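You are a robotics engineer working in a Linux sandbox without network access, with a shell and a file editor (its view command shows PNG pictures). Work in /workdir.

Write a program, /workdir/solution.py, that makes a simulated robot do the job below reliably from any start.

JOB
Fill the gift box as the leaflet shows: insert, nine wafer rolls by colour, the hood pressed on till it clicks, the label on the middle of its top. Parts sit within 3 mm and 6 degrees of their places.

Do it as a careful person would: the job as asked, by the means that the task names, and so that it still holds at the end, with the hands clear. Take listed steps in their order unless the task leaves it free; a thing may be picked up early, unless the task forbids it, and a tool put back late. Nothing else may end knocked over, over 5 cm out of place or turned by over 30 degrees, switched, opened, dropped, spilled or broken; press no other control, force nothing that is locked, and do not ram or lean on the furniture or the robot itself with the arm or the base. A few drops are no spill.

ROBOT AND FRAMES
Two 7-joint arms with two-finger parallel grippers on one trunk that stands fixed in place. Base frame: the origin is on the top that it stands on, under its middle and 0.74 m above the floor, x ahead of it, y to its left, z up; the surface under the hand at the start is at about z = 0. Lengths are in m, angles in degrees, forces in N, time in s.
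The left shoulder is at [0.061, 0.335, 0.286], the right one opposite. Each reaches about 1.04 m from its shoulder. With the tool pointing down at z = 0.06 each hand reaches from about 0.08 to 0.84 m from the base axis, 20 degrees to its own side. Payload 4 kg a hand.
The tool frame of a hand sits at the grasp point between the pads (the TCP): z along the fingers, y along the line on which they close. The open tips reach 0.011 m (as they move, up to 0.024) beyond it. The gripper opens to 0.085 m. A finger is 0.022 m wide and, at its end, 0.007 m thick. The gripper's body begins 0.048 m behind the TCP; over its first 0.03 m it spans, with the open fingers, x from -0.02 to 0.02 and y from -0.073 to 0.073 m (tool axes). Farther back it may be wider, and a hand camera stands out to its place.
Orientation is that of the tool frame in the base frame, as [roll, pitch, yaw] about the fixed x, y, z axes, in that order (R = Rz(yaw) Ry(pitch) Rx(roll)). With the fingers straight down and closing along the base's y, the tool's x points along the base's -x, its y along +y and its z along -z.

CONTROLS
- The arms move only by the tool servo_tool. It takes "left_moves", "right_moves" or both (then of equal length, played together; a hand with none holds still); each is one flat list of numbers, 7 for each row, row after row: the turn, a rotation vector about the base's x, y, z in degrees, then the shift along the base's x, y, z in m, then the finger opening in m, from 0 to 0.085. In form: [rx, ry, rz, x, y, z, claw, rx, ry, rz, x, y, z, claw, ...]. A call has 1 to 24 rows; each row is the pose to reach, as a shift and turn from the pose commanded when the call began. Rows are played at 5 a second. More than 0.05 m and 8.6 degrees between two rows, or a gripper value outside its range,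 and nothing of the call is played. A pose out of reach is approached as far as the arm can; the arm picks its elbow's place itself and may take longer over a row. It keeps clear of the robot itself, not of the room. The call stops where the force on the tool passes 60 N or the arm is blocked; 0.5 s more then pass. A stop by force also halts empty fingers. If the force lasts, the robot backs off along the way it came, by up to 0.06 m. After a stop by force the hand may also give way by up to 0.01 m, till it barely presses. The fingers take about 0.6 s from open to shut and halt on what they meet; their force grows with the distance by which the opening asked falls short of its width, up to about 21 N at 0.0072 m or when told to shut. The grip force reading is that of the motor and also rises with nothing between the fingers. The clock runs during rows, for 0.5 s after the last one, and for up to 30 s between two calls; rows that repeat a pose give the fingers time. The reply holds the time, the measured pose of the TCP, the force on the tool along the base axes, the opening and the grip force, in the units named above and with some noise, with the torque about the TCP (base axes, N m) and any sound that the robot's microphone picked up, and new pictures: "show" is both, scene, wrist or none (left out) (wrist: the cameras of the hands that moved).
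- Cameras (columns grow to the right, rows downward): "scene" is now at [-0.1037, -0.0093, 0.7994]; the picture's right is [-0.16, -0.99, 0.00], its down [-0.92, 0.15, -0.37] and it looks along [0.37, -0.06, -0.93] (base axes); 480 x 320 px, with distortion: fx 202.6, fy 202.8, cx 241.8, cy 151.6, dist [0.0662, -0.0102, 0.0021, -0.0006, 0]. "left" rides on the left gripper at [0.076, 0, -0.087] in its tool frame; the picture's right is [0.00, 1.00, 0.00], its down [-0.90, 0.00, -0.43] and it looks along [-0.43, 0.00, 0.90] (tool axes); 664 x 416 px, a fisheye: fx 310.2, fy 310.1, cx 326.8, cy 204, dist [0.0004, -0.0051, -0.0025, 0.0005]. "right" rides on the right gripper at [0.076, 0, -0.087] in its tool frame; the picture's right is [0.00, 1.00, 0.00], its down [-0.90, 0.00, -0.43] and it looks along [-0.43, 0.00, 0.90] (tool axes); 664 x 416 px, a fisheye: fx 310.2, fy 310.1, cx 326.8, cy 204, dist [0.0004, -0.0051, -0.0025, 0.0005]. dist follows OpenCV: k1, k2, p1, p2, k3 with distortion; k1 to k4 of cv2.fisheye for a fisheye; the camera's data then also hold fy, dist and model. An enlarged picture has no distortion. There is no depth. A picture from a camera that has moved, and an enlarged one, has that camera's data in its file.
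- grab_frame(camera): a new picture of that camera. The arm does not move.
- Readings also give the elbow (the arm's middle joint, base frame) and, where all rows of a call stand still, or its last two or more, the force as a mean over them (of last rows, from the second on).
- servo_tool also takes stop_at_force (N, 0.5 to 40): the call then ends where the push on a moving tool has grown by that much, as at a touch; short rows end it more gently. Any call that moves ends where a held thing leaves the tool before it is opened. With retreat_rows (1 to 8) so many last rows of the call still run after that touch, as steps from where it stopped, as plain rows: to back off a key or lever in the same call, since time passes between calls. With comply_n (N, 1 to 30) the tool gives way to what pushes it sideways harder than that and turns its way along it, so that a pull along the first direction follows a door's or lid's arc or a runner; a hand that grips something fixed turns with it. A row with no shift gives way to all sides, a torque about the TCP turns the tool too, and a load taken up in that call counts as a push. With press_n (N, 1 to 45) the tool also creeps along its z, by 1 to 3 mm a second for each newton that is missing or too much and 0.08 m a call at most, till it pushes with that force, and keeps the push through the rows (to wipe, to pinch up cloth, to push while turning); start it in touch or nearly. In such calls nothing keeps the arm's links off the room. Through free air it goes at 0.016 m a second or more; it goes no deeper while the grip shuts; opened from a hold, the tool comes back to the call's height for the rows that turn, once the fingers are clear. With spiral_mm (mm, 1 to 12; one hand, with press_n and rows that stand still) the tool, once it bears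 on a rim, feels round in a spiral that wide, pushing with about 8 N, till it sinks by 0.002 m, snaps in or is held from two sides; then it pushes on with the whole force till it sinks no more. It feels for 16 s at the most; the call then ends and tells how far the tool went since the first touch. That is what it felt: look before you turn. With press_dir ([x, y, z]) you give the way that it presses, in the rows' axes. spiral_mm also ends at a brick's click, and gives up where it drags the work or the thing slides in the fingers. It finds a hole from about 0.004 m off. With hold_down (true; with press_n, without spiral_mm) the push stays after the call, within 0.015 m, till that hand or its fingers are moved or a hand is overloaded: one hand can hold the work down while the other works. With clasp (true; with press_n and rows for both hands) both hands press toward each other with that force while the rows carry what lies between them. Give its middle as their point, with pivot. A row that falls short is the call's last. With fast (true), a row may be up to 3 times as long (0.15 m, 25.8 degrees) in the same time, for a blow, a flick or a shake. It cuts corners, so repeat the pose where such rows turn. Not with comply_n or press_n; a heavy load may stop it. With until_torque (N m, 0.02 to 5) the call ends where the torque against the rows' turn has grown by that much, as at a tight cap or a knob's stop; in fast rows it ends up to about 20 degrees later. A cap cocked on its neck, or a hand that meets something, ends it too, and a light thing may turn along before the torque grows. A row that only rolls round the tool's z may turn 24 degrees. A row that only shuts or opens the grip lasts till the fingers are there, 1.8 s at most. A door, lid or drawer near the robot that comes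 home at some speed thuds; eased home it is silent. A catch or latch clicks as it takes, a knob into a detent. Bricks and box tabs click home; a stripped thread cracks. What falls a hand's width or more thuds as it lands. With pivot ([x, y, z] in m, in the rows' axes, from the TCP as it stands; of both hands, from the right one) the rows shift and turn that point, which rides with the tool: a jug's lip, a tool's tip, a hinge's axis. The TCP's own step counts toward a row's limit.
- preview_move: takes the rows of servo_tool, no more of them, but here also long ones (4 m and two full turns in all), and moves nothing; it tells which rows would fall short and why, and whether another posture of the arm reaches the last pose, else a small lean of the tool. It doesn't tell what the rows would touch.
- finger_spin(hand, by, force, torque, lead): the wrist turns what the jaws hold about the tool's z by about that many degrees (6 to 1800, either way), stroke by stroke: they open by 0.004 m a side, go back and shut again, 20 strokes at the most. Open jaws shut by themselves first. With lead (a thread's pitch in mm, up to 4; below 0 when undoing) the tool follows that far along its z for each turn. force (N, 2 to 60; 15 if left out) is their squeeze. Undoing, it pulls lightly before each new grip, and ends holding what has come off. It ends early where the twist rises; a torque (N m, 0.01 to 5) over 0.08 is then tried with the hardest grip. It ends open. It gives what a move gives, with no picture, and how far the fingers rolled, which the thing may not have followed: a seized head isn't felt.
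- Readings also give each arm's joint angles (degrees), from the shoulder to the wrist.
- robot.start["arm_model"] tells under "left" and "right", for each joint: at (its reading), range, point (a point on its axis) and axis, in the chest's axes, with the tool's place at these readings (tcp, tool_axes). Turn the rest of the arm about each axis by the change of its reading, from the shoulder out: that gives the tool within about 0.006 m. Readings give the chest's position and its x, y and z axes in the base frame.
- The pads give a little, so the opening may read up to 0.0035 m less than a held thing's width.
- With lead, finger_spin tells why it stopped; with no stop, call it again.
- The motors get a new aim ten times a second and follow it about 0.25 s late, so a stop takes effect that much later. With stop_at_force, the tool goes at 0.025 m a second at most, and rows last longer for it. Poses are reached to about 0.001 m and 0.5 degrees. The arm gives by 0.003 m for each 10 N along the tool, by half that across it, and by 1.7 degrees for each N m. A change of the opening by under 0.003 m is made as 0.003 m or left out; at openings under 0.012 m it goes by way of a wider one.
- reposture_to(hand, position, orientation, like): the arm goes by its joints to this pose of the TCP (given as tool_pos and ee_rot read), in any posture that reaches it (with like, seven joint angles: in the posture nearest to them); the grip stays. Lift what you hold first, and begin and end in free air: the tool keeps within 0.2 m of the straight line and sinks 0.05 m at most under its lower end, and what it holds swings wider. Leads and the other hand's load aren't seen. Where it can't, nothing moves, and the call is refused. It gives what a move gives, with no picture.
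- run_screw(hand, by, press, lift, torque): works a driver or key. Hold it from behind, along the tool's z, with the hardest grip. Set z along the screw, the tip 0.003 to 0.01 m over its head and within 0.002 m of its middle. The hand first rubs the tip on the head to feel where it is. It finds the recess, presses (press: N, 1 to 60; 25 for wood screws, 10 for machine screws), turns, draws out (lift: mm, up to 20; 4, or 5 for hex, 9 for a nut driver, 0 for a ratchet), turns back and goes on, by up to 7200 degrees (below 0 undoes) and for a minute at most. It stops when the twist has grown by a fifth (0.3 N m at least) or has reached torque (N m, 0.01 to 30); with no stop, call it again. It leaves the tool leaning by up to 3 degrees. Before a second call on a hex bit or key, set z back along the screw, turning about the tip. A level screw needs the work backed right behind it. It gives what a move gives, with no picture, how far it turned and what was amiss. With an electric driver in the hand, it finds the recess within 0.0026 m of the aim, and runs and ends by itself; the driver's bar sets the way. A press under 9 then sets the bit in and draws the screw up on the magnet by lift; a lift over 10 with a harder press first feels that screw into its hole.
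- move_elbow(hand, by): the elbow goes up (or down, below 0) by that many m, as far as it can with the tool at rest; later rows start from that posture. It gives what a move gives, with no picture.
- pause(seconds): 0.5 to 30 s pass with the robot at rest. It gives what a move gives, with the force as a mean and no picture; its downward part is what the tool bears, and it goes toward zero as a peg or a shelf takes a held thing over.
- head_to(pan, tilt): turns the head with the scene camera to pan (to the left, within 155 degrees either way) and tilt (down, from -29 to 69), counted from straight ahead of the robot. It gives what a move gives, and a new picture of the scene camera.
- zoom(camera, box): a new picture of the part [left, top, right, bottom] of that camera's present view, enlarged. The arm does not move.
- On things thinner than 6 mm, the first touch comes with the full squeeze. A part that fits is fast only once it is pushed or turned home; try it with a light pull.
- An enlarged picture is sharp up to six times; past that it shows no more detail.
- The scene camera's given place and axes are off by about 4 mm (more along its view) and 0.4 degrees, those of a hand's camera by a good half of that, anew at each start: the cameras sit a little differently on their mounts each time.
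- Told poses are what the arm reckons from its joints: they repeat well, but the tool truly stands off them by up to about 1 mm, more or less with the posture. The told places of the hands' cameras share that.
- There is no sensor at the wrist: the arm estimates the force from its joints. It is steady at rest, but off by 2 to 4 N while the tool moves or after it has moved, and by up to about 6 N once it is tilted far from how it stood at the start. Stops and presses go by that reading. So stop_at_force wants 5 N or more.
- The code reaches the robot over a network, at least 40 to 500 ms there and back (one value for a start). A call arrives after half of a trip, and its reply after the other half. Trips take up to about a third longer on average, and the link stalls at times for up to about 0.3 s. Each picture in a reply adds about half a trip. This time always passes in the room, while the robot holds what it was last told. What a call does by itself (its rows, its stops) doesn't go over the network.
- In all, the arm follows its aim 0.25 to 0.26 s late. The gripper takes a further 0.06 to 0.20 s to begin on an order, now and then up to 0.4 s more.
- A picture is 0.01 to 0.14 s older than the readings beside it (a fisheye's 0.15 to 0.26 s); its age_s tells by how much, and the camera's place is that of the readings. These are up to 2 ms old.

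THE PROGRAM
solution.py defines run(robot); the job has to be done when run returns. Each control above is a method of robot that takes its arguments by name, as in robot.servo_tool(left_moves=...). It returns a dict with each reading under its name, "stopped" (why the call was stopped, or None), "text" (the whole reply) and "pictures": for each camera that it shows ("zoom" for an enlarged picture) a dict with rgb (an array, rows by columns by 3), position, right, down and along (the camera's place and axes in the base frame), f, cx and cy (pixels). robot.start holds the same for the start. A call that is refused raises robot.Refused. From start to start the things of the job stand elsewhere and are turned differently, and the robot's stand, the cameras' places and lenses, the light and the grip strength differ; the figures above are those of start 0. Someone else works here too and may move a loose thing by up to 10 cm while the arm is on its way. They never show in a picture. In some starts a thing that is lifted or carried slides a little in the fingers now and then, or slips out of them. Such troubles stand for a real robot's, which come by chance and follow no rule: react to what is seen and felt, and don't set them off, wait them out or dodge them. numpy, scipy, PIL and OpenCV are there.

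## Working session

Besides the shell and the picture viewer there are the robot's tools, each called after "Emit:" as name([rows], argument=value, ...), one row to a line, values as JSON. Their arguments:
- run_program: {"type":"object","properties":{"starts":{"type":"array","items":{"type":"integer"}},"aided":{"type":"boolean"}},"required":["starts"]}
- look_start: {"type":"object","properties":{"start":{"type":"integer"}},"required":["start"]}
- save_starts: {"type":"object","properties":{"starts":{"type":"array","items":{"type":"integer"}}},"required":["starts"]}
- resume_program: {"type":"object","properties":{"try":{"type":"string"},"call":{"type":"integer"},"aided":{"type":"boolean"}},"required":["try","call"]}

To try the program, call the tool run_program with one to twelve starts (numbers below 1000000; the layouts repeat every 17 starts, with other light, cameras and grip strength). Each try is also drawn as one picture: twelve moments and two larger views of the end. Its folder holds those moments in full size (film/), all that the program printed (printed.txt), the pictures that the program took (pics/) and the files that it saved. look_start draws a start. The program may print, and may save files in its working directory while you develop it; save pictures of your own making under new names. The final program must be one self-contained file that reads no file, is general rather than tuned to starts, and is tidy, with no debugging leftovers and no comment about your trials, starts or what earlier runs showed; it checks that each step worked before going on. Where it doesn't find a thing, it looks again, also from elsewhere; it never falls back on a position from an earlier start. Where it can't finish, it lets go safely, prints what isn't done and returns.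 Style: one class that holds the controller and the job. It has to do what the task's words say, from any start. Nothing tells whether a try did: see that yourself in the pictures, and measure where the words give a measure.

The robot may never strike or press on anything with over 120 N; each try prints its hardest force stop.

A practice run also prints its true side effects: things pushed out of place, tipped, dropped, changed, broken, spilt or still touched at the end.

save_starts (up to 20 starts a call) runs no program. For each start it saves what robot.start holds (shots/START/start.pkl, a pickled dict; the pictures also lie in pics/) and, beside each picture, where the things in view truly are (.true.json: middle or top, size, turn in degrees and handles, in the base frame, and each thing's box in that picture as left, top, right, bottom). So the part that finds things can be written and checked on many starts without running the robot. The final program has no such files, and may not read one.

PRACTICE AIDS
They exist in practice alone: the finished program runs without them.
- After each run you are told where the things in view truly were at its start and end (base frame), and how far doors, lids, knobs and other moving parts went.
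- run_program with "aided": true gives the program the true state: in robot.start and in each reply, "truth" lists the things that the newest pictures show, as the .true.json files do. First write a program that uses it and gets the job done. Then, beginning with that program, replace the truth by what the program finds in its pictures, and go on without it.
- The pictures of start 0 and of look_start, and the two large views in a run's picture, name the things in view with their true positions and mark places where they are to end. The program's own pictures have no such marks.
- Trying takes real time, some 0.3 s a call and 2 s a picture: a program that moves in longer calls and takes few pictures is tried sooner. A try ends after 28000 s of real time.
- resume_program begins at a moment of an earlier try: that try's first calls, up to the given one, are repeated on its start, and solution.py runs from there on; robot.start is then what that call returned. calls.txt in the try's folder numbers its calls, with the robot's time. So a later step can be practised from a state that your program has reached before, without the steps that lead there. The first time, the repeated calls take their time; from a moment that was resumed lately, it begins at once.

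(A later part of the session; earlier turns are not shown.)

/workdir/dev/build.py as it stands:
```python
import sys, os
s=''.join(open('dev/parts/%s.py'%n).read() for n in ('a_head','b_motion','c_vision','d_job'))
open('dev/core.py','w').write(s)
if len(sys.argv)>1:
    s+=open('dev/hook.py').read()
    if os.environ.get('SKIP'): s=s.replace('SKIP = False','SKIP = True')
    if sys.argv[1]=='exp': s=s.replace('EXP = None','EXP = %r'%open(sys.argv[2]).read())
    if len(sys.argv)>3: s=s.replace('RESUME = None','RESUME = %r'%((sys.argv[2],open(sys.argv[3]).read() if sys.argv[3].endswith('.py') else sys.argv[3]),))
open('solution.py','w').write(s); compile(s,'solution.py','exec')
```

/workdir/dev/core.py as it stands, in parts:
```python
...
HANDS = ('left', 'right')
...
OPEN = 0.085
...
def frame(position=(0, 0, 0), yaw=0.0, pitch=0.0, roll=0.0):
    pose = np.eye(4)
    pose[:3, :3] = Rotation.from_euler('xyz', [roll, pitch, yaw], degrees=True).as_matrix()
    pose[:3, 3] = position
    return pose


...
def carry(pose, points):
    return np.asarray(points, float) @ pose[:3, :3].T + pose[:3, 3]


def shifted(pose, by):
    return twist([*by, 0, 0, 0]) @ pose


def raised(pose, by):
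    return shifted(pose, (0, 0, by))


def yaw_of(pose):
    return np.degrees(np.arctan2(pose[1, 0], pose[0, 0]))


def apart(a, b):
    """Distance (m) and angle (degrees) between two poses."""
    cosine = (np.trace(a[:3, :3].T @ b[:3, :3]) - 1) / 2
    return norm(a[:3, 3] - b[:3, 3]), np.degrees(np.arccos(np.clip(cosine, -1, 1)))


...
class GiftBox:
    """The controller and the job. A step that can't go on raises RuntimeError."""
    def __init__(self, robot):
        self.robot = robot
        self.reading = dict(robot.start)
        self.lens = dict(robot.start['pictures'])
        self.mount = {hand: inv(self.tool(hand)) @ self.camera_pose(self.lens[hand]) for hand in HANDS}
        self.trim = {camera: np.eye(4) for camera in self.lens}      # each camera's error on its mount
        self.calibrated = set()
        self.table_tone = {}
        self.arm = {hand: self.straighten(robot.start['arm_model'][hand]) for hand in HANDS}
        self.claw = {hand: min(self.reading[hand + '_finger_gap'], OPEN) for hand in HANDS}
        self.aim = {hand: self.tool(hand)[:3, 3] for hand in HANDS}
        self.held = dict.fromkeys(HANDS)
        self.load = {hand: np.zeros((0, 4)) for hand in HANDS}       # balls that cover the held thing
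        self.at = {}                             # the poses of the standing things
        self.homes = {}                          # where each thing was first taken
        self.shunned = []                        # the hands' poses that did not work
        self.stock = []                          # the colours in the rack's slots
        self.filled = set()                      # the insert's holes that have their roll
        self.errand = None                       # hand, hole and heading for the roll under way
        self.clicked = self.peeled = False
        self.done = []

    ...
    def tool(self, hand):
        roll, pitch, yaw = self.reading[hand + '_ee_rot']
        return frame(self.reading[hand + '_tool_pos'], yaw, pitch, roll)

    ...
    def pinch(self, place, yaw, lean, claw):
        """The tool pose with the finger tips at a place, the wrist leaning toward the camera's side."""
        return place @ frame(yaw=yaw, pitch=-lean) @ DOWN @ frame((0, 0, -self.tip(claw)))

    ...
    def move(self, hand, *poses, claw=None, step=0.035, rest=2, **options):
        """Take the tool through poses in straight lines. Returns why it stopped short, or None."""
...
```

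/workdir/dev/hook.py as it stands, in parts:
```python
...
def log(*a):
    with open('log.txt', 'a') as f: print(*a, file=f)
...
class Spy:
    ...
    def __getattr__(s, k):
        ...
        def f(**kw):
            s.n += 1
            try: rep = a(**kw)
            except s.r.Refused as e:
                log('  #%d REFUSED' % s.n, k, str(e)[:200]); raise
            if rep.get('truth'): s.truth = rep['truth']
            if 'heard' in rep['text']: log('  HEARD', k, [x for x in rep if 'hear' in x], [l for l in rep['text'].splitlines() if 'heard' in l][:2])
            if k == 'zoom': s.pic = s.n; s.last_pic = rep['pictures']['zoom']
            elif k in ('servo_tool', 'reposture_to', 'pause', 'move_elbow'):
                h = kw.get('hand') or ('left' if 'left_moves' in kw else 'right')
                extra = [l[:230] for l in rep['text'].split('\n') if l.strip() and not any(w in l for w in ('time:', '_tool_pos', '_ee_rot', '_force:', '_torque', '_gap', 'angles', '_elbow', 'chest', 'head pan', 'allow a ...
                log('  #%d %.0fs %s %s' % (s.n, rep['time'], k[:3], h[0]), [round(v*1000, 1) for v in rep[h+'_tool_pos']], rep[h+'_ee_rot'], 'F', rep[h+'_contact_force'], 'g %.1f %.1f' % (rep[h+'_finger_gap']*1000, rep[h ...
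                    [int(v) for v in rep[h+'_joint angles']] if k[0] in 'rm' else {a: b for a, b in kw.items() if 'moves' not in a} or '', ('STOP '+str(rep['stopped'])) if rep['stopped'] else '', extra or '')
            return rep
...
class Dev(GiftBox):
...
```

```bash
cd /workdir && for s in 1 5 8 12; do echo $s $(ls runs/067_start$s/s*survey.pkl | head -3) $(grep -n -e 'T toppled' -A4 runs/067_start$s/log.txt | grep -o '#[0-9]*' | head -1); grep -B4 -m1 "at_force': 25" runs/067_start$s/log.txt | grep '#' | cut -c1-110; done
```

```text
1 runs/067_start1/s003_survey.pkl runs/067_start1/s055_survey.pkl runs/067_start1/s075_survey.pkl #55
  #70 161s ser l [372.7, 136.2, 189.8] [179.7, -0.1, -31.6] F [1.0, -0.7, 1.9] g 0.0 17.0   
  #71 164s rep l [404.4, 144.6, 150.6] [-179.9, 0.2, 19.8] F [1.4, -1.4, 0.4] g 0.0 16.9 [28, 22, 0, 110, 0, 4
  #72 166s ser l [403.8, 144.7, 99.7] [179.9, -0.3, 20.3] F [0.3, 0.3, 0.7] g 0.0 17.3   
  #73 171s ser l [442.4, 158.2, 74.3] [-179.8, 0.4, 19.8] F [1.2, -0.3, 0.3] g 0.0 17.0 {'stop_at_force': 25} 
5 runs/067_start5/s004_survey.pkl runs/067_start5/s060_survey.pkl runs/067_start5/s080_survey.pkl #60
  #75 164s ser l [356.5, 322.3, 189.7] [179.7, 0.0, -1.7] F [-1.8, 0.3, 0.6] g 0.0 23.4   
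  #76 168s rep l [371.6, 359.3, 150.5] [-179.9, 0.0, 71.9] F [-0.8, -1.3, 1.2] g 0.0 23.0 [-3, 14, 3, 123, -1,
  #77 170s ser l [371.5, 359.2, 99.6] [-179.9, 0.0, 71.8] F [-1.9, 0.5, 2.7] g 0.0 23.2   
  #78 175s ser l [384.5, 397.6, 74.7] [180.0, -0.1, 72.3] F [-2.6, -0.9, 2.3] g 0.0 23.4 {'stop_at_force': 25}
8 runs/067_start8/s004_survey.pkl runs/067_start8/s057_survey.pkl runs/067_start8/s078_survey.pkl #57
  #73 186s ser r [393.2, 276.4, 190.3] [179.8, 0.4, 61.5] F [-1.0, -0.8, -2.0] g 0.0 16.1   
  #74 195s rep r [355.8, 258.3, 150.2] [179.9, 0.1, -148.1] F [0.6, 0.3, -1.1] g 0.0 16.6 [62, 56, -2, 44, 2, 
  #75 197s ser r [356.0, 258.1, 99.9] [179.9, 0.1, -148.2] F [-0.4, 0.9, 0.4] g 0.0 16.0   
  #76 202s ser r [321.4, 236.5, 80.1] [-179.9, 0.1, -147.9] F [-2.2, -3.2, 6.9] g 0.0 10.6 {'stop_at_force': 2
12 runs/067_start12/s004_survey.pkl runs/067_start12/s057_survey.pkl runs/067_start12/s077_survey.pkl #57
  #72 175s ser l [368.9, 398.5, 190.0] [179.8, -0.2, 12.5] F [0.0, 0.1, 0.7] g 0.0 25.2   
  #73 180s rep l [357.2, 351.2, 149.9] [179.8, -0.1, 84.7] F [-0.7, 1.1, 0.2] g 0.0 24.7 [-4, 12, 0, 126, 0, 4
  #74 182s ser l [356.1, 351.5, 99.4] [-179.9, 0.0, 85.2] F [-1.1, 0.7, 0.6] g 0.0 25.4   
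  #75 188s ser l [353.2, 310.6, 74.3] [-179.8, 0.0, 85.2] F [0.3, 0.5, 0.7] g 0.0 25.2 {'stop_at_force': 25}  
```

```bash
cd /workdir && cat > dev/e15.py <<'EOF'
g.aim={h:g.tool(h)[:3,3] for h in HANDS}; g.claw={h:min(g.reading[h+'_finger_gap'],OPEN) for h in HANDS}
h=min(HANDS,key=lambda h:g.tool(h)[2,3]); g.claw[h]=0
Dev.move=GiftBox.move
R0=g.at['fallen hood']@frame((0,.043,0))
yaw=min((90,-90),key=lambda y:apart(g.pinch(R0,y,0,0),g.tool(h))[1])
def T(tag=''):
    t=[t for t in g.robot.grab_frame(camera='scene')['truth'] if 'hood' in t['name']]
    tip=carry(inv(R0),g.tool(h)[:3,3])*1000-(0,11,24)
    if not t: log('@',tag,'edge',tip.round(1),'unseen'); return
    t=t[0]; c=carry(inv(R0),t['centre'])*1000; th=np.radians(90-t['tilt'])
    piv=c[1]+43*np.cos(th)-30*np.sin(th)
    d=tip[1:]-(piv,0); s=-(d[0]*np.cos(th)-d[1]*np.sin(th)); dep=60-(d[0]*np.sin(th)+d[1]*np.cos(th))
    log('@',tag,'edge',tip[1:].round(1),'theta',90-t['tilt'],'yaw %.0f'%((t['yaw']-yaw_of(R0)+90)%180-90),'pivot %.0f s %.0f depth %.1f'%(piv,s,dep),'F',(np.array(g.reading[h+'_contact_force'])@R0[:3,:3]).round(1))
    return t
def edge(y,z): return g.pinch(R0@frame((0,y+.011,z)),yaw,0,0)
def at(th,depth,s=.016):
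    return edge(*carry(frame(roll=-th),(0,-s,.06-depth))[1:])
exec(open('/workdir/dev/v.py').read())
EOF
cat > dev/v.py <<'EOF'
T()
for th,d in ((0,.004),(5,.004),(10,.004),(15,.004),(20,.004),(25,.004),(30,.004),(35,.0045),(40,.005),(45,.0065),(50,.008),(55,.011),(60,.014),(70,.022)):
    g.move(h,at(th,d),step=.003,rest=0); T(th)
EOF
python dev/build.py dev /workdir/runs/067_start1/s075_survey.pkl dev/e15.py
```

```text
(no output)
```

Emit:
resume_program(try="067_start1", call=72, aided=true)

```text
start 1: the program ran to its end; ended at 186 s after 29 calls; force stops 0; side effects: none; picture: runs/068_start1/film.png
truly, at the start (base frame, m): gift box base middle [0.293, -0.139, 0.01], turned 40.0 degrees; holed insert middle [0.23, 0.103, 0.015], turned -94.0 degrees; pink wafer roll middle [0.265, -0.268, 0.048], turned -90.0 degrees; pink wafer roll middle [0.265, -0.32, 0.048], turned -90.0 degrees; pink wafer roll middle [0.265, -0.372, 0.048], turned -90.0 degrees; pink wafer roll middle [0.315, -0.268, 0.048], turned -90.0 degrees; chocolate wafer roll middle [0.315, -0.32, 0.048], turned -90.0 degrees; chocolate wafer roll middle [0.315, -0.372, 0.048], turned -90.0 degrees; green wafer roll middle [0.365, -0.268, 0.048], turned -90.0 degrees; green wafer roll middle [0.365, -0.32, 0.048], turned -90.0 degrees; green wafer roll middle [0.365, -0.372, 0.048], turned -90.0 degrees; gift label middle [0.42, -0.031, 0.046], turned -89.0 degrees; clear hood middle [0.376, 0.118, 0.043], turned -70.0 degrees; label block middle [0.446, -0.031, 0.023], turned -89.0 degrees; leaflet middle [0.632, -0.025, 0.133], turned -90.0 degrees; roll rack middle [0.315, -0.32, 0.015], turned -90.0 degrees
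truly, at the end (base frame, m): gift box base middle [0.293, -0.139, 0.01], turned 40.0 degrees; holed insert middle [0.23, 0.103, 0.015], turned -94.0 degrees; pink wafer roll middle [0.265, -0.268, 0.048], turned -90.0 degrees; pink wafer roll middle [0.265, -0.32, 0.048], turned -90.0 degrees; pink wafer roll middle [0.265, -0.372, 0.048], turned -90.0 degrees; pink wafer roll middle [0.315, -0.268, 0.048], turned -90.0 degrees; chocolate wafer roll middle [0.315, -0.32, 0.048], turned -90.0 degrees; chocolate wafer roll middle [0.315, -0.372, 0.048], turned -90.0 degrees; green wafer roll middle [0.365, -0.268, 0.048], turned -90.0 degrees; green wafer roll middle [0.365, -0.32, 0.048], turned -90.0 degrees; green wafer roll middle [0.365, -0.372, 0.048], turned -90.0 degrees; gift label middle [0.42, -0.031, 0.046], turned -89.0 degrees; clear hood middle [0.38, 0.148, 0.043], turned -69.0 degrees; label block middle [0.446, -0.031, 0.023], turned -89.0 degrees; leaflet middle [0.632, -0.025, 0.133], turned -90.0 degrees; roll rack middle [0.315, -0.32, 0.015], turned -90.0 degrees
```

```bash
cd /workdir && grep -e '^@' -e Error $(ls -d runs/0*_start* | tail -1)/log.txt | cut -c1-150
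```

```text
@  edge [-15.9  75.8] theta 0 yaw 0 pivot 0 s 16 depth -15.8 F [-0.2  0.4  0.7]
@ 0 edge [-15.7  59.7] theta 0 yaw 0 pivot 0 s 16 depth 0.3 F [-1.2  0.4  8.2]
@ 5 edge [-12.6  60.1] theta 3 yaw 0 pivot 0 s 16 depth 0.7 F [-3.2 -3.5 15.8]
@ 10 edge [-4. 61.] theta 11 yaw 0 pivot 1 s 16 depth 1.0 F [-3.8 -2.  20.6]
@ 15 edge [ 0.3 61.2] theta 15 yaw 0 pivot 0 s 16 depth 0.9 F [-4.1 -0.4 27.3]
@ 20 edge [ 7.2 60.8] theta 21 yaw 0 pivot 1 s 16 depth 1.0 F [-2.3  3.8 29.1]
@ 25 edge [11.9 60.2] theta 26 yaw 0 pivot 0 s 16 depth 0.8 F [-2.6  5.5 34.7]
@ 30 edge [18.1 58.2] theta 32 yaw 0 pivot 0 s 16 depth 1.3 F [-1.   9.6 37.8]
@ 35 edge [22.  56.6] theta 37 yaw 0 pivot -1 s 16 depth 1.1 F [-1.  14.7 38.8]
@ 40 edge [ 8.2 31.3] theta 90 yaw 1 pivot -56 s 31 depth -4.7 F [ 0.5  0.2 -1.8]
@ 45 edge [26.2 48.9] theta 90 yaw 1 pivot -56 s 49 depth -22.7 F [ 0.6 -0.6  0.6]
@ 50 edge [28.9 45. ] theta 90 yaw 1 pivot -56 s 45 depth -25.4 F [-0.4  0.5  0.2]
@ 55 edge [30.5 40.5] theta 90 yaw 1 pivot -56 s 41 depth -27.0 F [ 1.  -0.4  1.7]
@ 60 edge [31.1 35.8] theta 90 yaw 1 pivot -56 s 36 depth -27.6 F [-0.6  0.1  0.4]
@ 70 edge [30.1 27.9] theta 90 yaw 1 pivot -56 s 28 depth -26.6 F [-0.4 -0.9 -0.3]
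```

```bash
cd /workdir && cat > dev/v.py <<'EOF'
T()
g.move(h,edge(-.016,.062),step=.01); T('near')
g.move(h,rest=5,press_n=5,press_dir=[0,0,-1]); T('touch')
g.move(h,shifted(g.tool(h),.056*R0[:3,1]),step=.0024,rest=0,press_n=5,press_dir=[0,0,-1]); T('drawn')
g.move(h,shifted(g.tool(h),.025*R0[:3,1]),step=.003); T('out')
EOF
python dev/build.py dev /workdir/runs/067_start1/s075_survey.pkl dev/e15.py
```

```text
(no output)
```

Emit:
resume_program(try="067_start1", call=72, aided=true)

```text
start 1: the program ran to its end; ended at 178 s after 9 calls; force stops 0; side effects: none; picture: runs/069_start1/film.png
truly, at the start (base frame, m): gift box base middle [0.293, -0.139, 0.01], turned 40.0 degrees; holed insert middle [0.23, 0.103, 0.015], turned -94.0 degrees; pink wafer roll middle [0.265, -0.268, 0.048], turned -90.0 degrees; pink wafer roll middle [0.265, -0.32, 0.048], turned -90.0 degrees; pink wafer roll middle [0.265, -0.372, 0.048], turned -90.0 degrees; pink wafer roll middle [0.315, -0.268, 0.048], turned -90.0 degrees; chocolate wafer roll middle [0.315, -0.32, 0.048], turned -90.0 degrees; chocolate wafer roll middle [0.315, -0.372, 0.048], turned -90.0 degrees; green wafer roll middle [0.365, -0.268, 0.048], turned -90.0 degrees; green wafer roll middle [0.365, -0.32, 0.048], turned -90.0 degrees; green wafer roll middle [0.365, -0.372, 0.048], turned -90.0 degrees; gift label middle [0.42, -0.031, 0.046], turned -89.0 degrees; clear hood middle [0.376, 0.118, 0.043], turned -70.0 degrees; label block middle [0.446, -0.031, 0.023], turned -89.0 degrees; leaflet middle [0.632, -0.025, 0.133], turned -90.0 degrees; roll rack middle [0.315, -0.32, 0.015], turned -90.0 degrees
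truly, at the end (base frame, m): gift box base middle [0.293, -0.139, 0.01], turned 40.0 degrees; holed insert middle [0.23, 0.103, 0.015], turned -94.0 degrees; pink wafer roll middle [0.265, -0.268, 0.048], turned -90.0 degrees; pink wafer roll middle [0.265, -0.32, 0.048], turned -90.0 degrees; pink wafer roll middle [0.265, -0.372, 0.048], turned -90.0 degrees; pink wafer roll middle [0.315, -0.268, 0.048], turned -90.0 degrees; chocolate wafer roll middle [0.315, -0.32, 0.048], turned -90.0 degrees; chocolate wafer roll middle [0.315, -0.372, 0.048], turned -90.0 degrees; green wafer roll middle [0.365, -0.268, 0.048], turned -90.0 degrees; green wafer roll middle [0.365, -0.32, 0.048], turned -90.0 degrees; green wafer roll middle [0.365, -0.372, 0.048], turned -90.0 degrees; gift label middle [0.42, -0.031, 0.046], turned -89.0 degrees; clear hood middle [0.375, 0.135, 0.03], turned -70.0 degrees; label block middle [0.446, -0.031, 0.023], turned -89.0 degrees; leaflet middle [0.632, -0.025, 0.133], turned -90.0 degrees; roll rack middle [0.315, -0.32, 0.015], turned -90.0 degrees
```

```bash
cd /workdir && grep -e '^@' -e Error -e STOP $(ls -d runs/0*_start* | tail -1)/log.txt | cut -c1-250
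```

```text
@  edge [-15.9  75.8] theta 0 yaw 0 pivot 0 s 16 depth -15.8 F [-0.2  0.4  0.7]
@ near edge [-16.3  62.2] theta 0 yaw 0 pivot 0 s 16 depth -2.2 F [1.1 0.  0.9]
@ touch edge [-16.2  59.8] theta 0 yaw 0 pivot 0 s 16 depth 0.2 F [-0.6 -0.3  4.9]
@ drawn edge [40.  48.2] theta 0 yaw 0 pivot 7 s -33 depth 11.8 F [0.7 0.5 0.9]
@ out edge [65.  48.9] theta 0 yaw 0 pivot 7 s -58 depth 11.1 F [ 1.5 -0.5 -0.5]
```

```bash
cd /workdir && cat > dev/v.py <<'EOF'
T()
g.move(h,edge(-.016,.062),step=.01); T('near')
g.move(h,rest=5,press_n=5,press_dir=[0,0,-1]); T('touch')
for by in (.024,)+(.004,)*9:
    g.move(h,shifted(g.tool(h),by*R0[:3,1]),step=.0015,rest=5,press_n=5,press_dir=[0,0,-1]); T('drawn')
    if g.tool(h)[2,3]-.024<.034: break
g.move(h,shifted(g.tool(h),.025*R0[:3,1]),step=.003); T('out')
EOF
python dev/build.py dev /workdir/runs/067_start1/s075_survey.pkl dev/e15.py
```

```text
(no output)
```

Emit:
resume_program(try="067_start1", call=72, aided=true)

```text
start 1: the program ran to its end; ended at 194 s after 23 calls; force stops 0; side effects: none; picture: runs/070_start1/film.png
truly, at the start (base frame, m): gift box base middle [0.293, -0.139, 0.01], turned 40.0 degrees; holed insert middle [0.23, 0.103, 0.015], turned -94.0 degrees; pink wafer roll middle [0.265, -0.268, 0.048], turned -90.0 degrees; pink wafer roll middle [0.265, -0.32, 0.048], turned -90.0 degrees; pink wafer roll middle [0.265, -0.372, 0.048], turned -90.0 degrees; pink wafer roll middle [0.315, -0.268, 0.048], turned -90.0 degrees; chocolate wafer roll middle [0.315, -0.32, 0.048], turned -90.0 degrees; chocolate wafer roll middle [0.315, -0.372, 0.048], turned -90.0 degrees; green wafer roll middle [0.365, -0.268, 0.048], turned -90.0 degrees; green wafer roll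 middle [0.365, -0.32, 0.048], turned -90.0 degrees; green wafer roll middle [0.365, -0.372, 0.048], turned -90.0 degrees; gift label middle [0.42, -0.031, 0.046], turned -89.0 degrees; clear hood middle [0.376, 0.118, 0.043], turned -70.0 degrees; label block middle [0.446, -0.031, 0.023], turned -89.0 degrees; leaflet middle [0.632, -0.025, 0.133], turned -90.0 degrees; roll rack middle [0.315, -0.32, 0.015], turned -90.0 degrees
truly, at the end (base frame, m): gift box base middle [0.293, -0.139, 0.01], turned 40.0 degrees; holed insert middle [0.23, 0.103, 0.015], turned -94.0 degrees; pink wafer roll middle [0.265, -0.268, 0.048], turned -90.0 degrees; pink wafer roll middle [0.265, -0.32, 0.048], turned -90.0 degrees; pink wafer roll middle [0.265, -0.372, 0.048], turned -90.0 degrees; pink wafer roll middle [0.315, -0.268, 0.048], turned -90.0 degrees; chocolate wafer roll middle [0.315, -0.32, 0.048], turned -90.0 degrees; chocolate wafer roll middle [0.315, -0.372, 0.048], turned -90.0 degrees; green wafer roll middle [0.365, -0.268, 0.048], turned -90.0 degrees; green wafer roll middle [0.365, -0.32, 0.048], turned -90.0 degrees; green wafer roll middle [0.365, -0.372, 0.048], turned -90.0 degrees; gift label middle [0.42, -0.031, 0.046], turned -89.0 degrees; clear hood middle [0.369, 0.134, 0.03], turned -71.0 degrees; label block middle [0.446, -0.031, 0.023], turned -89.0 degrees; leaflet middle [0.632, -0.025, 0.133], turned -90.0 degrees; roll rack middle [0.315, -0.32, 0.015], turned -90.0 degrees
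```

```bash
cd /workdir && grep -e '^@' -e Error -e STOP $(ls -d runs/0*_start* | tail -1)/log.txt | cut -c1-250
```

```text
@  edge [-15.9  75.8] theta 0 yaw 0 pivot 0 s 16 depth -15.8 F [-0.2  0.4  0.7]
@ near edge [-16.5  62.5] theta 0 yaw 0 pivot 0 s 17 depth -2.5 F [1.1 0.2 0.9]
@ touch edge [-16.5  59.8] theta 0 yaw 0 pivot 0 s 17 depth 0.2 F [-1.6  0.2  4.7]
@ drawn edge [ 8.9 60.6] theta 20 yaw 0 pivot 2 s 14 depth 0.6 F [-0.2  0.6  5.2]
@ drawn edge [12.8 60.3] theta 24 yaw 0 pivot 1 s 14 depth 0.1 F [-0.2  0.2  4.8]
@ drawn edge [17.3 59.2] theta 28 yaw 0 pivot 1 s 13 depth 0.0 F [-1.8  1.4  4.1]
@ drawn edge [21.9 58.1] theta 33 yaw 0 pivot 1 s 14 depth 0.0 F [0.  1.5 5.2]
@ drawn edge [25.2 56.5] theta 36 yaw 0 pivot 2 s 14 depth 0.5 F [-0.4  0.5  4.3]
@ drawn edge [28.2 50.4] theta 0 yaw -1 pivot 1 s -27 depth 9.6 F [ 0.6 -0.3  0.8]
@ drawn edge [31.6 40.3] theta 0 yaw -1 pivot 1 s -30 depth 19.7 F [1.4 0.6 1.6]
@ drawn edge [36.3 32.1] theta 0 yaw -1 pivot 1 s -35 depth 27.9 F [0.3 0.5 1.3]
@ out edge [61.4 32.1] theta 0 yaw -1 pivot 1 s -60 depth 27.9 F [ 0.6 -0.7  0.2]
```

```bash
cd /workdir && cat > dev/v.py <<'EOF'
T()
g.move(h,edge(-.018,.062),step=.01)
g.move(h,rest=5,press_n=5,press_dir=[0,0,-1]); T('touch')
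S=.018
way=[at(th,d,S) for th,d in ((0,0),(10,0),(20,0),(30,0),(36,.0005),(42,.002),(48,.005),(56,.010),(64,.016),(72,.022))]
for a,b in ((0,3),(3,4),(4,5),(5,6),(6,7),(7,8),(8,9)):
    off=(g.tool(h)-way[a])[:3,3]*(0,0,1)
    g.move(h,*[shifted(p,off) for p in way[a+1:b+1]],step=.002,rest=0,press_n=5,press_dir=[0,0,-1]); T(b)
g.move(h,shifted(g.tool(h),.025*R0[:3,1]),step=.003); T('out')
EOF
python dev/build.py dev /workdir/runs/067_start1/s075_survey.pkl dev/e15.py
```

```text
(no output)
```

Emit:
resume_program(try="067_start1", call=72, aided=true)

```text
start 1: the program ran to its end; ended at 186 s after 20 calls; force stops 0; side effects: none; picture: runs/071_start1/film.png
truly, at the start (base frame, m): gift box base middle [0.293, -0.139, 0.01], turned 40.0 degrees; holed insert middle [0.23, 0.103, 0.015], turned -94.0 degrees; pink wafer roll middle [0.265, -0.268, 0.048], turned -90.0 degrees; pink wafer roll middle [0.265, -0.32, 0.048], turned -90.0 degrees; pink wafer roll middle [0.265, -0.372, 0.048], turned -90.0 degrees; pink wafer roll middle [0.315, -0.268, 0.048], turned -90.0 degrees; chocolate wafer roll middle [0.315, -0.32, 0.048], turned -90.0 degrees; chocolate wafer roll middle [0.315, -0.372, 0.048], turned -90.0 degrees; green wafer roll middle [0.365, -0.268, 0.048], turned -90.0 degrees; green wafer roll middle [0.365, -0.32, 0.048], turned -90.0 degrees; green wafer roll middle [0.365, -0.372, 0.048], turned -90.0 degrees; gift label middle [0.42, -0.031, 0.046], turned -89.0 degrees; clear hood middle [0.376, 0.118, 0.043], turned -70.0 degrees; label block middle [0.446, -0.031, 0.023], turned -89.0 degrees; leaflet middle [0.632, -0.025, 0.133], turned -90.0 degrees; roll rack middle [0.315, -0.32, 0.015], turned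 -90.0 degrees
truly, at the end (base frame, m): gift box base middle [0.293, -0.139, 0.01], turned 40.0 degrees; holed insert middle [0.23, 0.103, 0.015], turned -94.0 degrees; pink wafer roll middle [0.265, -0.268, 0.048], turned -90.0 degrees; pink wafer roll middle [0.265, -0.32, 0.048], turned -90.0 degrees; pink wafer roll middle [0.265, -0.372, 0.048], turned -90.0 degrees; pink wafer roll middle [0.315, -0.268, 0.048], turned -90.0 degrees; chocolate wafer roll middle [0.315, -0.32, 0.048], turned -90.0 degrees; chocolate wafer roll middle [0.315, -0.372, 0.048], turned -90.0 degrees; green wafer roll middle [0.365, -0.268, 0.048], turned -90.0 degrees; green wafer roll middle [0.365, -0.32, 0.048], turned -90.0 degrees; green wafer roll middle [0.365, -0.372, 0.048], turned -90.0 degrees; gift label middle [0.42, -0.031, 0.046], turned -89.0 degrees; clear hood middle [0.37, 0.13, 0.03], turned -66.0 degrees; label block middle [0.446, -0.031, 0.023], turned -89.0 degrees; leaflet middle [0.632, -0.025, 0.133], turned -90.0 degrees; roll rack middle [0.315, -0.32, 0.015], turned -90.0 degrees
```

```bash
cd /workdir && grep -e '^@' -e Error -e STOP $(ls -d runs/0*_start* | tail -1)/log.txt | cut -c1-250
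```

```text
@  edge [-15.9  75.8] theta 0 yaw 0 pivot 0 s 16 depth -15.8 F [-0.2  0.4  0.7]
@ touch edge [-17.8  59.7] theta 0 yaw 0 pivot 0 s 18 depth 0.3 F [ 1.1 -1.   5.2]
@ 3 edge [15.2 60.4] theta 30 yaw 0 pivot 1 s 17 depth 0.4 F [-2.6  0.3  4.6]
@ 4 edge [20.7 59.1] theta 36 yaw 0 pivot -0 s 18 depth -0.2 F [0.4 1.1 4.9]
@ 5 edge [25.1 57.2] theta 40 yaw 0 pivot 0 s 18 depth 0.4 F [1.5 1.3 4.7]
@ 6 edge [27.7 52.1] theta 8 yaw 4 pivot -8 s -28 depth 3.4 F [0.4 1.6 0. ]
@ 7 edge [31.1 39. ] theta 0 yaw 4 pivot 1 s -30 depth 21.0 F [-0.5  0.8  0. ]
@ 8 edge [31.9 27.3] theta 0 yaw 4 pivot 1 s -31 depth 32.7 F [-0.3  1.1  0.4]
@ 9 edge [30.4 16.2] theta 0 yaw 4 pivot 1 s -29 depth 43.8 F [0.  0.3 0.8]
@ out edge [55.6 16.6] theta 0 yaw 4 pivot 1 s -55 depth 43.4 F [-0.7  0.1 -0.2]
```

```bash
cd /workdir && cat > dev/v.py <<'EOF'
def trial(S,N,stages):
    global R0
    t=T()
    if t['tilt']<45: return
    R0=frame((*t['centre'][:2],0),yaw_of(R0)+(t['yaw']-yaw_of(R0)+90)%180-90)@frame((0,.043,0))
    log('@ trial',S,N)
    g.move(h,raised(g.tool(h),.1-g.tool(h)[2,3]),edge(-S,.076),edge(-S,.062),step=.01)
    g.move(h,rest=5,press_n=N,press_dir=[0,0,-1]); T('touch')
    last=at(0,0,S)
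    for th in stages:
        off=(g.tool(h)-last)[:3,3]*(0,0,1)
        new=[at(x,0,S) for x in ((8,16,th) if th==stages[0] else (th,))]; last=new[-1]
        g.move(h,*[shifted(p,off) for p in new],step=.002,rest=0,press_n=N,press_dir=[0,0,-1]); t=T(th)
        if t and not 5<t['tilt']<80: break
    g.move(h,shifted(g.tool(h),.025*R0[:3,1]),step=.003); T('out')
trial(.010,5,(24,28,30,32,34,36,38,40,44,48,52,56,60))
trial(.010,3,(24,28,30,32,34,36,38,40,44,48,52,56,60))
EOF
python dev/build.py dev /workdir/runs/067_start1/s075_survey.pkl dev/e15.py
```

```text
(no output)
```

Emit:
resume_program(try="067_start1", call=72, aided=true)

```text
start 1: the program ran to its end; ended at 195 s after 28 calls; force stops 0; side effects: none; picture: runs/072_start1/film.png
truly, at the start (base frame, m): gift box base middle [0.293, -0.139, 0.01], turned 40.0 degrees; holed insert middle [0.23, 0.103, 0.015], turned -94.0 degrees; pink wafer roll middle [0.265, -0.268, 0.048], turned -90.0 degrees; pink wafer roll middle [0.265, -0.32, 0.048], turned -90.0 degrees; pink wafer roll middle [0.265, -0.372, 0.048], turned -90.0 degrees; pink wafer roll middle [0.315, -0.268, 0.048], turned -90.0 degrees; chocolate wafer roll middle [0.315, -0.32, 0.048], turned -90.0 degrees; chocolate wafer roll middle [0.315, -0.372, 0.048], turned -90.0 degrees; green wafer roll middle [0.365, -0.268, 0.048], turned -90.0 degrees; green wafer roll middle [0.365, -0.32, 0.048], turned -90.0 degrees; green wafer roll middle [0.365, -0.372, 0.048], turned -90.0 degrees; gift label middle [0.42, -0.031, 0.046], turned -89.0 degrees; clear hood middle [0.376, 0.118, 0.043], turned -70.0 degrees; label block middle [0.446, -0.031, 0.023], turned -89.0 degrees; leaflet middle [0.632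, -0.025, 0.133], turned -90.0 degrees; roll rack middle [0.315, -0.32, 0.015], turned -90.0 degrees
truly, at the end (base frame, m): gift box base middle [0.293, -0.139, 0.01], turned 40.0 degrees; holed insert middle [0.23, 0.103, 0.015], turned -94.0 degrees; pink wafer roll middle [0.265, -0.268, 0.048], turned -90.0 degrees; pink wafer roll middle [0.265, -0.32, 0.048], turned -90.0 degrees; pink wafer roll middle [0.265, -0.372, 0.048], turned -90.0 degrees; pink wafer roll middle [0.315, -0.268, 0.048], turned -90.0 degrees; chocolate wafer roll middle [0.315, -0.32, 0.048], turned -90.0 degrees; chocolate wafer roll middle [0.315, -0.372, 0.048], turned -90.0 degrees; green wafer roll middle [0.365, -0.268, 0.048], turned -90.0 degrees; green wafer roll middle [0.365, -0.32, 0.048], turned -90.0 degrees; green wafer roll middle [0.365, -0.372, 0.048], turned -90.0 degrees; gift label middle [0.42, -0.031, 0.046], turned -89.0 degrees; clear hood middle [0.373, 0.134, 0.03], turned -69.0 degrees; label block middle [0.446, -0.031, 0.023], turned -89.0 degrees; leaflet middle [0.632, -0.025, 0.133], turned -90.0 degrees; roll rack middle [0.315, -0.32, 0.015], turned -90.0 degrees
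```

```bash
cd /workdir && grep -e '^@' -e Error -e STOP $(ls -d runs/0*_start* | tail -1)/log.txt | cut -c1-250
```

```text
@  edge [-15.9  75.8] theta 0 yaw 0 pivot 0 s 16 depth -15.8 F [-0.2  0.4  0.7]
@ trial 0.01 5
@ touch edge [-10.6  59.8] theta 0 yaw 0 pivot 0 s 11 depth 0.2 F [0.1 0.9 5.2]
@ 24 edge [16.5 58.6] theta 26 yaw 0 pivot 1 s 11 depth 0.3 F [-0.8  0.3  3.6]
@ 28 edge [20.  57.4] theta 29 yaw 0 pivot 0 s 11 depth 0.3 F [0.1 0.1 4.3]
@ 30 edge [20.9 56.9] theta 30 yaw 0 pivot 0 s 11 depth 0.5 F [-0.2  0.9  4.6]
@ 32 edge [23.3 56.1] theta 33 yaw 0 pivot 0 s 11 depth 0.3 F [-0.1  1.4  4.4]
@ 34 edge [25.6 54.9] theta 35 yaw 0 pivot -0 s 10 depth 0.2 F [0.1 0.9 4.2]
@ 36 edge [25.6 51.7] theta 11 yaw 1 pivot -7 s -22 depth 3.1 F [0.6 0.7 0.6]
@ 38 edge [29.2 47. ] theta 0 yaw 1 pivot 1 s -28 depth 13.0 F [-0.1 -0.6  1.3]
@ out edge [54.6 47. ] theta 0 yaw 1 pivot 1 s -54 depth 13.0 F [ 0.5 -1.6  0.7]
@  edge [54.6 47. ] theta 0 yaw 1 pivot 1 s -54 depth 13.0 F [ 0.5 -1.6  0.7]
@ trial 0.01 3
@ touch edge [-9.7 60.3] theta 0 yaw 0 pivot 0 s 10 depth -0.3 F [0.3 1.3 1.2]
@ 24 edge [15.1 53.1] theta 0 yaw 0 pivot 4 s -11 depth 6.9 F [1.  0.8 1. ]
@ out edge [40.2 53.5] theta 0 yaw 0 pivot 4 s -36 depth 6.5 F [-0.  -0.9  1. ]
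```

```bash
cd /workdir && cat > dev/v.py <<'EOF'
H0=R0.copy()
def state():
    for cam in ('scene',h):
        t=[t for t in g.robot.grab_frame(camera=cam)['truth'] if 'hood' in t['name']]
        if t: break
    t=t[0]; return frame((*t['centre'][:2],0),yaw_of(H0)+(t['yaw']-yaw_of(H0)+90)%180-90),t['tilt']
def up(): g.move(h,raised(g.tool(h),.135-g.tool(h)[2,3]),step=.02,rest=0)
def prepare():
    global R0
    up(); p,tilt=state()
    if tilt<45:
        R0=p@frame((0,.03,0)); g.move(h,edge(.01,.111),edge(.01,.079),step=.015); g.move(h,edge(-.055,.079),step=.004); up(); p,tilt=state()
    R0=p@frame((0,.043,0)); back=-carry(inv(H0),R0[:3,3])[1]
    if back>.015:
        g.move(h,edge(-.086-.032,.111),edge(-.086-.032,.015),step=.015); g.move(h,edge(-.086-.022+back,.015),step=.005); g.move(h,shifted(g.tool(h),-.01*R0[:3,1])); up(); p,tilt=state(); R0=p@frame((0,.043,0))
def trial(S,N,stages,step=.002,rest=0):
    prepare()
    g.move(h,edge(-S,.111),edge(-S,.062),step=.012)
    g.move(h,rest=5,press_n=N,press_dir=[0,0,-1])
    last=at(0,0,S); trace=[]
    for th in stages:
        off=(g.tool(h)-last)[:3,3]*(0,0,1)
        new=[at(x,0,S) for x in ((8,16,th) if th==stages[0] else (th,))]; last=new[-1]
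        g.move(h,*[shifted(p,off) for p in new],step=step,rest=rest,press_n=N,press_dir=[0,0,-1]); F=g.reading[h+'_contact_force'][2]
        trace.append((th,round(F),round((g.tool(h)-last)[2,3]*1000)))
        if F<.4*N: break
    g.move(h,shifted(g.tool(h),.025*R0[:3,1]),step=.003); p,tilt=state()
    log('@ trial',S,N,'UP' if tilt<45 else 'down',(carry(inv(R0),p[:3,3])*1000)[:2].round(),'yaw %.0f'%(yaw_of(inv(R0)@p)),trace[-3:])
exec(open('/workdir/dev/w.py').read())
EOF
cat > dev/w.py <<'EOF'
for S,N in ((.016,10),(.016,15),(.016,20),(.016,28),(.022,10),(.022,15),(.022,20),(.010,15),(.010,20)):
    trial(S,N,range(26,62,2))
EOF
python dev/build.py dev /workdir/runs/067_start1/s075_survey.pkl dev/e15.py
```

```text
(no output)
```

Emit:
resume_program(try="067_start1", call=72, aided=true)

```text
start 1: the program ran to its end; ended at 319 s after 103 calls; force stops 1, the hardest at 60 N; side effects: none; picture: runs/073_start1/film.png
truly, at the start (base frame, m): gift box base middle [0.293, -0.139, 0.01], turned 40.0 degrees; holed insert middle [0.23, 0.103, 0.015], turned -94.0 degrees; pink wafer roll middle [0.265, -0.268, 0.048], turned -90.0 degrees; pink wafer roll middle [0.265, -0.32, 0.048], turned -90.0 degrees; pink wafer roll middle [0.265, -0.372, 0.048], turned -90.0 degrees; pink wafer roll middle [0.315, -0.268, 0.048], turned -90.0 degrees; chocolate wafer roll middle [0.315, -0.32, 0.048], turned -90.0 degrees; chocolate wafer roll middle [0.315, -0.372, 0.048], turned -90.0 degrees; green wafer roll middle [0.365, -0.268, 0.048], turned -90.0 degrees; green wafer roll middle [0.365, -0.32, 0.048], turned -90.0 degrees; green wafer roll middle [0.365, -0.372, 0.048], turned -90.0 degrees; gift label middle [0.42, -0.031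, 0.046], turned -89.0 degrees; clear hood middle [0.376, 0.118, 0.043], turned -70.0 degrees; label block middle [0.446, -0.031, 0.023], turned -89.0 degrees; leaflet middle [0.632, -0.025, 0.133], turned -90.0 degrees; roll rack middle [0.315, -0.32, 0.015], turned -90.0 degrees
truly, at the end (base frame, m): 
most recent call last):
  File "solution.py", line 1826, in run
    globals().update(g=g); exec(RESUME[1], globals())
                           ~~~~^^^^^^^^^^^^^^^^^^^^^^
  File "<string>", line 18, in <module>
  File "<string>", line 29, in <module>
  File "<string>", line 2, in <module>
  File "<string>", line 27, in trial
  File "<string>", line 6, in state
IndexError: list index out of range
```

```bash
cd /workdir && grep -e '^@' -e Error -e STOP $(ls -d runs/0*_start* | tail -1)/log.txt | cut -c1-250
```

```text
@ trial 0.016 10 down [  7. -51.] yaw 8 [(36, 9, -1), (38, 9, -1), (40, 1, -6)]
@ trial 0.016 15 down [ -5. -59.] yaw 2 [(34, 14, -1), (36, 13, -2), (38, 0, -10)]
@ trial 0.016 20 down [  3. -64.] yaw 8 [(32, 19, -1), (34, 19, -1), (36, 1, -12)]
@ trial 0.016 28 UP [ -7. -16.] yaw 3 [(34, 25, -2), (36, 24, -3), (38, 1, -18)]
  #149 283s ser l [386.0, 154.9, 109.5] [-180.0, 0.4, 40.0] F [-0.2, 0.7, 5.2] g 0.0 11.4  STOP stopped in row 15 (left hand): the force on the tool passed its limit at 60 N (the readings are from after the stop); the commanded pose is now the measur
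@ trial 0.022 10 down [-0. -6.] yaw 2 [(38, 8, 18), (40, 10, 18), (42, 1, 14)]
IndexError: list index out of range
```

```bash
cd /workdir && python - <<'EOF'
s=open('dev/v.py').read()
s=s.replace("def prepare():","""def lat(th,S,L,depth=0):
    e=.011 if th<L else -.011
    return g.pinch(R0@frame(roll=-th)@frame((0,e-S,.06-depth),roll=th-L)@frame((0,-e,0)),yaw,0,0)
def prepare():""")
i=s.index('def trial'); j=s.index("exec(open")
s=s[:i]+'''def trial(S,L,N,stages,step=.002,rest=0,verbose=False):
    prepare()
    g.move(h,raised(lat(0,S,L),.05),raised(lat(0,S,L),.002),step=.012)
    g.move(h,rest=6,press_n=N,press_dir=[0,0,-1])
    last=lat(0,S,L); trace=[]; prev=0
    for th in stages:
        off=(g.tool(h)-last)[:3,3]*(0,0,1)
        new=[lat(x,S,L) for x in list(range(prev+5,th,5))+[th]]; last=new[-1]; prev=th
        g.move(h,*[shifted(p,off) for p in new],step=step,rest=rest,press_n=N,press_dir=[0,0,-1]); F=g.reading[h+'_contact_force'][2]
        trace.append((th,round(F),round((g.tool(h)-last)[2,3]*1000))+((90-state()[1],) if verbose else ()))
        if trace[-1][2]<-8: break
    g.move(h,shifted(g.tool(h),.03*R0[:3,1]),step=.003); up(); p,tilt=state()
    log('@ trial',S,L,N,'UP' if tilt<45 else 'down',(carry(inv(R0),p[:3,3])*1000)[:2].round(),'yaw %.0f'%(yaw_of(inv(R0)@p)),trace if verbose else trace[-3:])
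'''+s[j:]
s=s.replace("    up(); p,tilt=state()\n    if tilt<45:","    up(); g.move(h,edge(.03,.111),step=.02); p,tilt=state()\n    if tilt<45:")
open('dev/v.py','w').write(s)
EOF
cat > dev/w.py <<'EOF'
for S,L,N in ((.025,15,6),(.029,15,6),(.021,15,6)):
    trial(S,L,N,(10,20,30,40,45,50,54,58,62,66,70),verbose=True)
EOF
python dev/build.py dev /workdir/runs/067_start1/s075_survey.pkl dev/e15.py
```

```text
(no output)
```

Emit:
resume_program(try="067_start1", call=72, aided=true)

```text
start 1: the program ran to its end; ended at 239 s after 64 calls; force stops 0; side effects: none; picture: runs/074_start1/film.png
truly, at the start (base frame, m): gift box base middle [0.293, -0.139, 0.01], turned 40.0 degrees; holed insert middle [0.23, 0.103, 0.015], turned -94.0 degrees; pink wafer roll middle [0.265, -0.268, 0.048], turned -90.0 degrees; pink wafer roll middle [0.265, -0.32, 0.048], turned -90.0 degrees; pink wafer roll middle [0.265, -0.372, 0.048], turned -90.0 degrees; pink wafer roll middle [0.315, -0.268, 0.048], turned -90.0 degrees; chocolate wafer roll middle [0.315, -0.32, 0.048], turned -90.0 degrees; chocolate wafer roll middle [0.315, -0.372, 0.048], turned -90.0 degrees; green wafer roll middle [0.365, -0.268, 0.048], turned -90.0 degrees; green wafer roll middle [0.365, -0.32, 0.048], turned -90.0 degrees; green wafer roll middle [0.365, -0.372, 0.048], turned -90.0 degrees; gift label middle [0.42, -0.031, 0.046], turned -89.0 degrees; clear hood middle [0.376, 0.118, 0.043], turned -70.0 degrees; label block middle [0.446, -0.031, 0.023], turned -89.0 degrees; leaflet middle [0.632, -0.025, 0.133], turned -90.0 degrees; roll rack middle [0.315, -0.32, 0.015], turned -90.0 degrees
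truly, at the end (base frame, m): gift box base middle [0.293, -0.139, 0.01], turned 40.0 degrees; holed insert middle [0.23, 0.103, 0.015], turned -94.0 degrees; pink wafer roll middle [0.265, -0.268, 0.048], turned -90.0 degrees; pink wafer roll middle [0.265, -0.32, 0.048], turned -90.0 degrees; pink wafer roll middle [0.265, -0.372, 0.048], turned -90.0 degrees; pink wafer roll middle [0.315, -0.268, 0.048], turned -90.0 degrees; chocolate wafer roll middle [0.315, -0.32, 0.048], turned -90.0 degrees; chocolate wafer roll middle [0.315, -0.372, 0.048], turned -90.0 degrees; green wafer roll middle [0.365, -0.268, 0.048], turned -90.0 degrees; green wafer roll middle [0.365, -0.32, 0.048], turned -90.0 degrees; green wafer roll middle [0.365, -0.372, 0.048], turned -90.0 degrees; gift label middle [0.42, -0.031, 0.046], turned -89.0 degrees; clear hood middle [0.384, 0.137, 0.03], turned -69.0 degrees; label block middle [0.446, -0.031, 0.023], turned -89.0 degrees; leaflet middle [0.632, -0.025, 0.133], turned -90.0 degrees; roll rack middle [0.315, -0.32, 0.015], turned -90.0 degrees
```

```bash
cd /workdir && grep -e '^@' -e Error -e STOP $(ls -d runs/0*_start* | tail -1)/log.txt | cut -c1-300
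```

```text
@ trial 0.025 15 6 down [  4. -41.] yaw 3 [(10, 4, 0, 10), (20, 0, -5, 0), (30, 3, -7, 13), (40, 7, -8, 24), (45, 4, -8, 28), (50, 5, -8, 35), (54, 5, -8, 39), (58, 1, -11, 11)]
@ trial 0.029 15 6 down [  1. -30.] yaw -0 [(10, 8, -1, 9), (20, 0, -3, 0), (30, 4, -7, 11), (40, 6, -9, 23)]
@ trial 0.021 15 6 down [ -2. -41.] yaw -2 [(10, 5, 0, 10), (20, 6, -1, 19), (30, 4, -1, 30), (40, 6, -1, 40), (45, 6, 0, 44), (50, 4, -1, 50), (54, 0, -4, 1), (58, 0, -11, 0)]
```

```bash
cd /workdir && cat > dev/w.py <<'EOF'
def flick(s,ths,depth,N=5):
    prepare()
    g.move(h,edge(-s,.111),edge(-s,.062),step=.012)
    g.move(h,rest=6,press_n=N,press_dir=[0,0,-1])
    off=(g.tool(h)-at(0,0,s))[:3,3]*(0,0,1)
    way=[shifted(at(th,depth,s),off) for th in ths]
    r=g.move(h,*way,shifted(way[-1],.04*R0[:3,1]),step=.049,rest=4); up(); p,tilt=state()
    log('@ flick',s,ths,depth,'UP' if tilt<45 else 'down',(carry(inv(R0),p[:3,3])*1000)[:2].round(),'yaw %.0f'%(yaw_of(inv(R0)@p)),r)
for s in (.022,.016):
  for ths,depth in (((10,30,60),.002),((20,60),.001),((10,25,45,65),.002),((10,30,60),.004)):
    flick(s,ths,depth)
EOF
python dev/build.py dev /workdir/runs/067_start1/s075_survey.pkl dev/e15.py
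```

```text
(no output)
```

Emit:
resume_program(try="067_start1", call=72, aided=true)

```text
start 1: the program ran to its end; ended at 266 s after 63 calls; force stops 0; side effects: none; picture: runs/075_start1/film.png
truly, at the start (base frame, m): gift box base middle [0.293, -0.139, 0.01], turned 40.0 degrees; holed insert middle [0.23, 0.103, 0.015], turned -94.0 degrees; pink wafer roll middle [0.265, -0.268, 0.048], turned -90.0 degrees; pink wafer roll middle [0.265, -0.32, 0.048], turned -90.0 degrees; pink wafer roll middle [0.265, -0.372, 0.048], turned -90.0 degrees; pink wafer roll middle [0.315, -0.268, 0.048], turned -90.0 degrees; chocolate wafer roll middle [0.315, -0.32, 0.048], turned -90.0 degrees; chocolate wafer roll middle [0.315, -0.372, 0.048], turned -90.0 degrees; green wafer roll middle [0.365, -0.268, 0.048], turned -90.0 degrees; green wafer roll middle [0.365, -0.32, 0.048], turned -90.0 degrees; green wafer roll middle [0.365, -0.372, 0.048], turned -90.0 degrees; gift label middle [0.42, -0.031, 0.046], turned -89.0 degrees; clear hood middle [0.376, 0.118, 0.043], turned -70.0 degrees; label block middle [0.446, -0.031, 0.023], turned -89.0 degrees; leaflet middle [0.632, -0.025, 0.133], turned -90.0 degrees; roll rack middle [0.315, -0.32, 0.015], turned -90.0 degrees
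truly, at the end (base frame, m): 
most recent call last):
  File "solution.py", line 1826, in run
    globals().update(g=g); exec(RESUME[1], globals())
                           ~~~~^^^^^^^^^^^^^^^^^^^^^^
  File "<string>", line 18, in <module>
  File "<string>", line 32, in <module>
  File "<string>", line 11, in <module>
  File "<string>", line 7, in flick
  File "<string>", line 6, in state
IndexError: list index out of range
```

```bash
cd /workdir && grep -e '^@' -e Error -e STOP $(ls -d runs/0*_start* | tail -1)/log.txt | cut -c1-300
```

```text
@ flick 0.022 (10, 30, 60) 0.002 UP [-1. 28.] yaw 1 None
@ flick 0.022 (20, 60) 0.001 UP [  0. -43.] yaw 0 None
@ flick 0.022 (10, 25, 45, 65) 0.002 UP [  0. -43.] yaw 0 None
@ flick 0.022 (10, 30, 60) 0.004 down [ 1. 23.] yaw 0 None
IndexError: list index out of range
```

```bash
cd /workdir && python - <<'EOF'
s=open('dev/v.py').read()
s=s.replace("""    for cam in ('scene',h):
        t=[t for t in g.robot.grab_frame(camera=cam)['truth'] if 'hood' in t['name']]
        if t: break
""","""    for cam in ('scene',h,'up',h,'scene','up',h):
        if cam=='up': g.move(h,raised(g.tool(h),.06)); continue
        t=[t for t in g.robot.grab_frame(camera=cam)['truth'] if 'hood' in t['name']]
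        if t: break
""")
s=s.replace("g.move(h,edge(-.055,.079),step=.004); up()","g.move(h,edge(.0,.079),*[edge(*(carry(frame(roll=a),(0,.06,.079))[1:]-(.06,0))) for a in (10,20,30,40,46)],step=.006); up()")
s=s.replace("p,tilt=state(); R0=p@frame((0,.043,0))\n","p,tilt=state(); R0=p@frame((0,.043,0))\n    assert tilt>80\n")
open('dev/v.py','w').write(s)
EOF
python dev/build.py dev /workdir/runs/067_start1/s075_survey.pkl dev/e15.py
```

```text
(no output)
```

Emit:
resume_program(try="067_start1", call=72, aided=true)

```text
start 1: the program ran to its end; ended at 302 s after 92 calls; force stops 0; side effects: none; picture: runs/076_start1/film.png
truly, at the start (base frame, m): gift box base middle [0.293, -0.139, 0.01], turned 40.0 degrees; holed insert middle [0.23, 0.103, 0.015], turned -94.0 degrees; pink wafer roll middle [0.265, -0.268, 0.048], turned -90.0 degrees; pink wafer roll middle [0.265, -0.32, 0.048], turned -90.0 degrees; pink wafer roll middle [0.265, -0.372, 0.048], turned -90.0 degrees; pink wafer roll middle [0.315, -0.268, 0.048], turned -90.0 degrees; chocolate wafer roll middle [0.315, -0.32, 0.048], turned -90.0 degrees; chocolate wafer roll middle [0.315, -0.372, 0.048], turned -90.0 degrees; green wafer roll middle [0.365, -0.268, 0.048], turned -90.0 degrees; green wafer roll middle [0.365, -0.32, 0.048], turned -90.0 degrees; green wafer roll middle [0.365, -0.372, 0.048], turned -90.0 degrees; gift label middle [0.42, -0.031, 0.046], turned -89.0 degrees; clear hood middle [0.376, 0.118, 0.043], turned -70.0 degrees; label block middle [0.446, -0.031, 0.023], turned -89.0 degrees; leaflet middle [0.632, -0.025, 0.133], turned -90.0 degrees; roll rack middle [0.315, -0.32, 0.015], turned -90.0 degrees
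truly, at the end (base frame, m): gift box base middle [0.293, -0.139, 0.01], turned 40.0 degrees; holed insert middle [0.23, 0.103, 0.015], turned -94.0 degrees; pink wafer roll middle [0.265, -0.268, 0.048], turned -90.0 degrees; pink wafer roll middle [0.265, -0.32, 0.048], turned -90.0 degrees; pink wafer roll middle [0.265, -0.372, 0.048], turned -90.0 degrees; pink wafer roll middle [0.315, -0.268, 0.048], turned -90.0 degrees; chocolate wafer roll middle [0.315, -0.32, 0.048], turned -90.0 degrees; chocolate wafer roll middle [0.315, -0.372, 0.048], turned -90.0 degrees; green wafer roll middle [0.365, -0.268, 0.048], turned -90.0 degrees; green wafer roll middle [0.365, -0.32, 0.048], turned -90.0 degrees; green wafer roll middle [0.365, -0.372, 0.048], turned -90.0 degrees; gift label middle [0.42, -0.031, 0.046], turned -89.0 degrees; clear hood middle [0.414, 0.154, 0.043], turned -67.0 degrees; label block middle [0.446, -0.031, 0.023], turned -89.0 degrees; leaflet middle [0.632, -0.025, 0.133], turned -90.0 degrees; roll rack middle [0.315, -0.32, 0.015], turned -90.0 degrees
```

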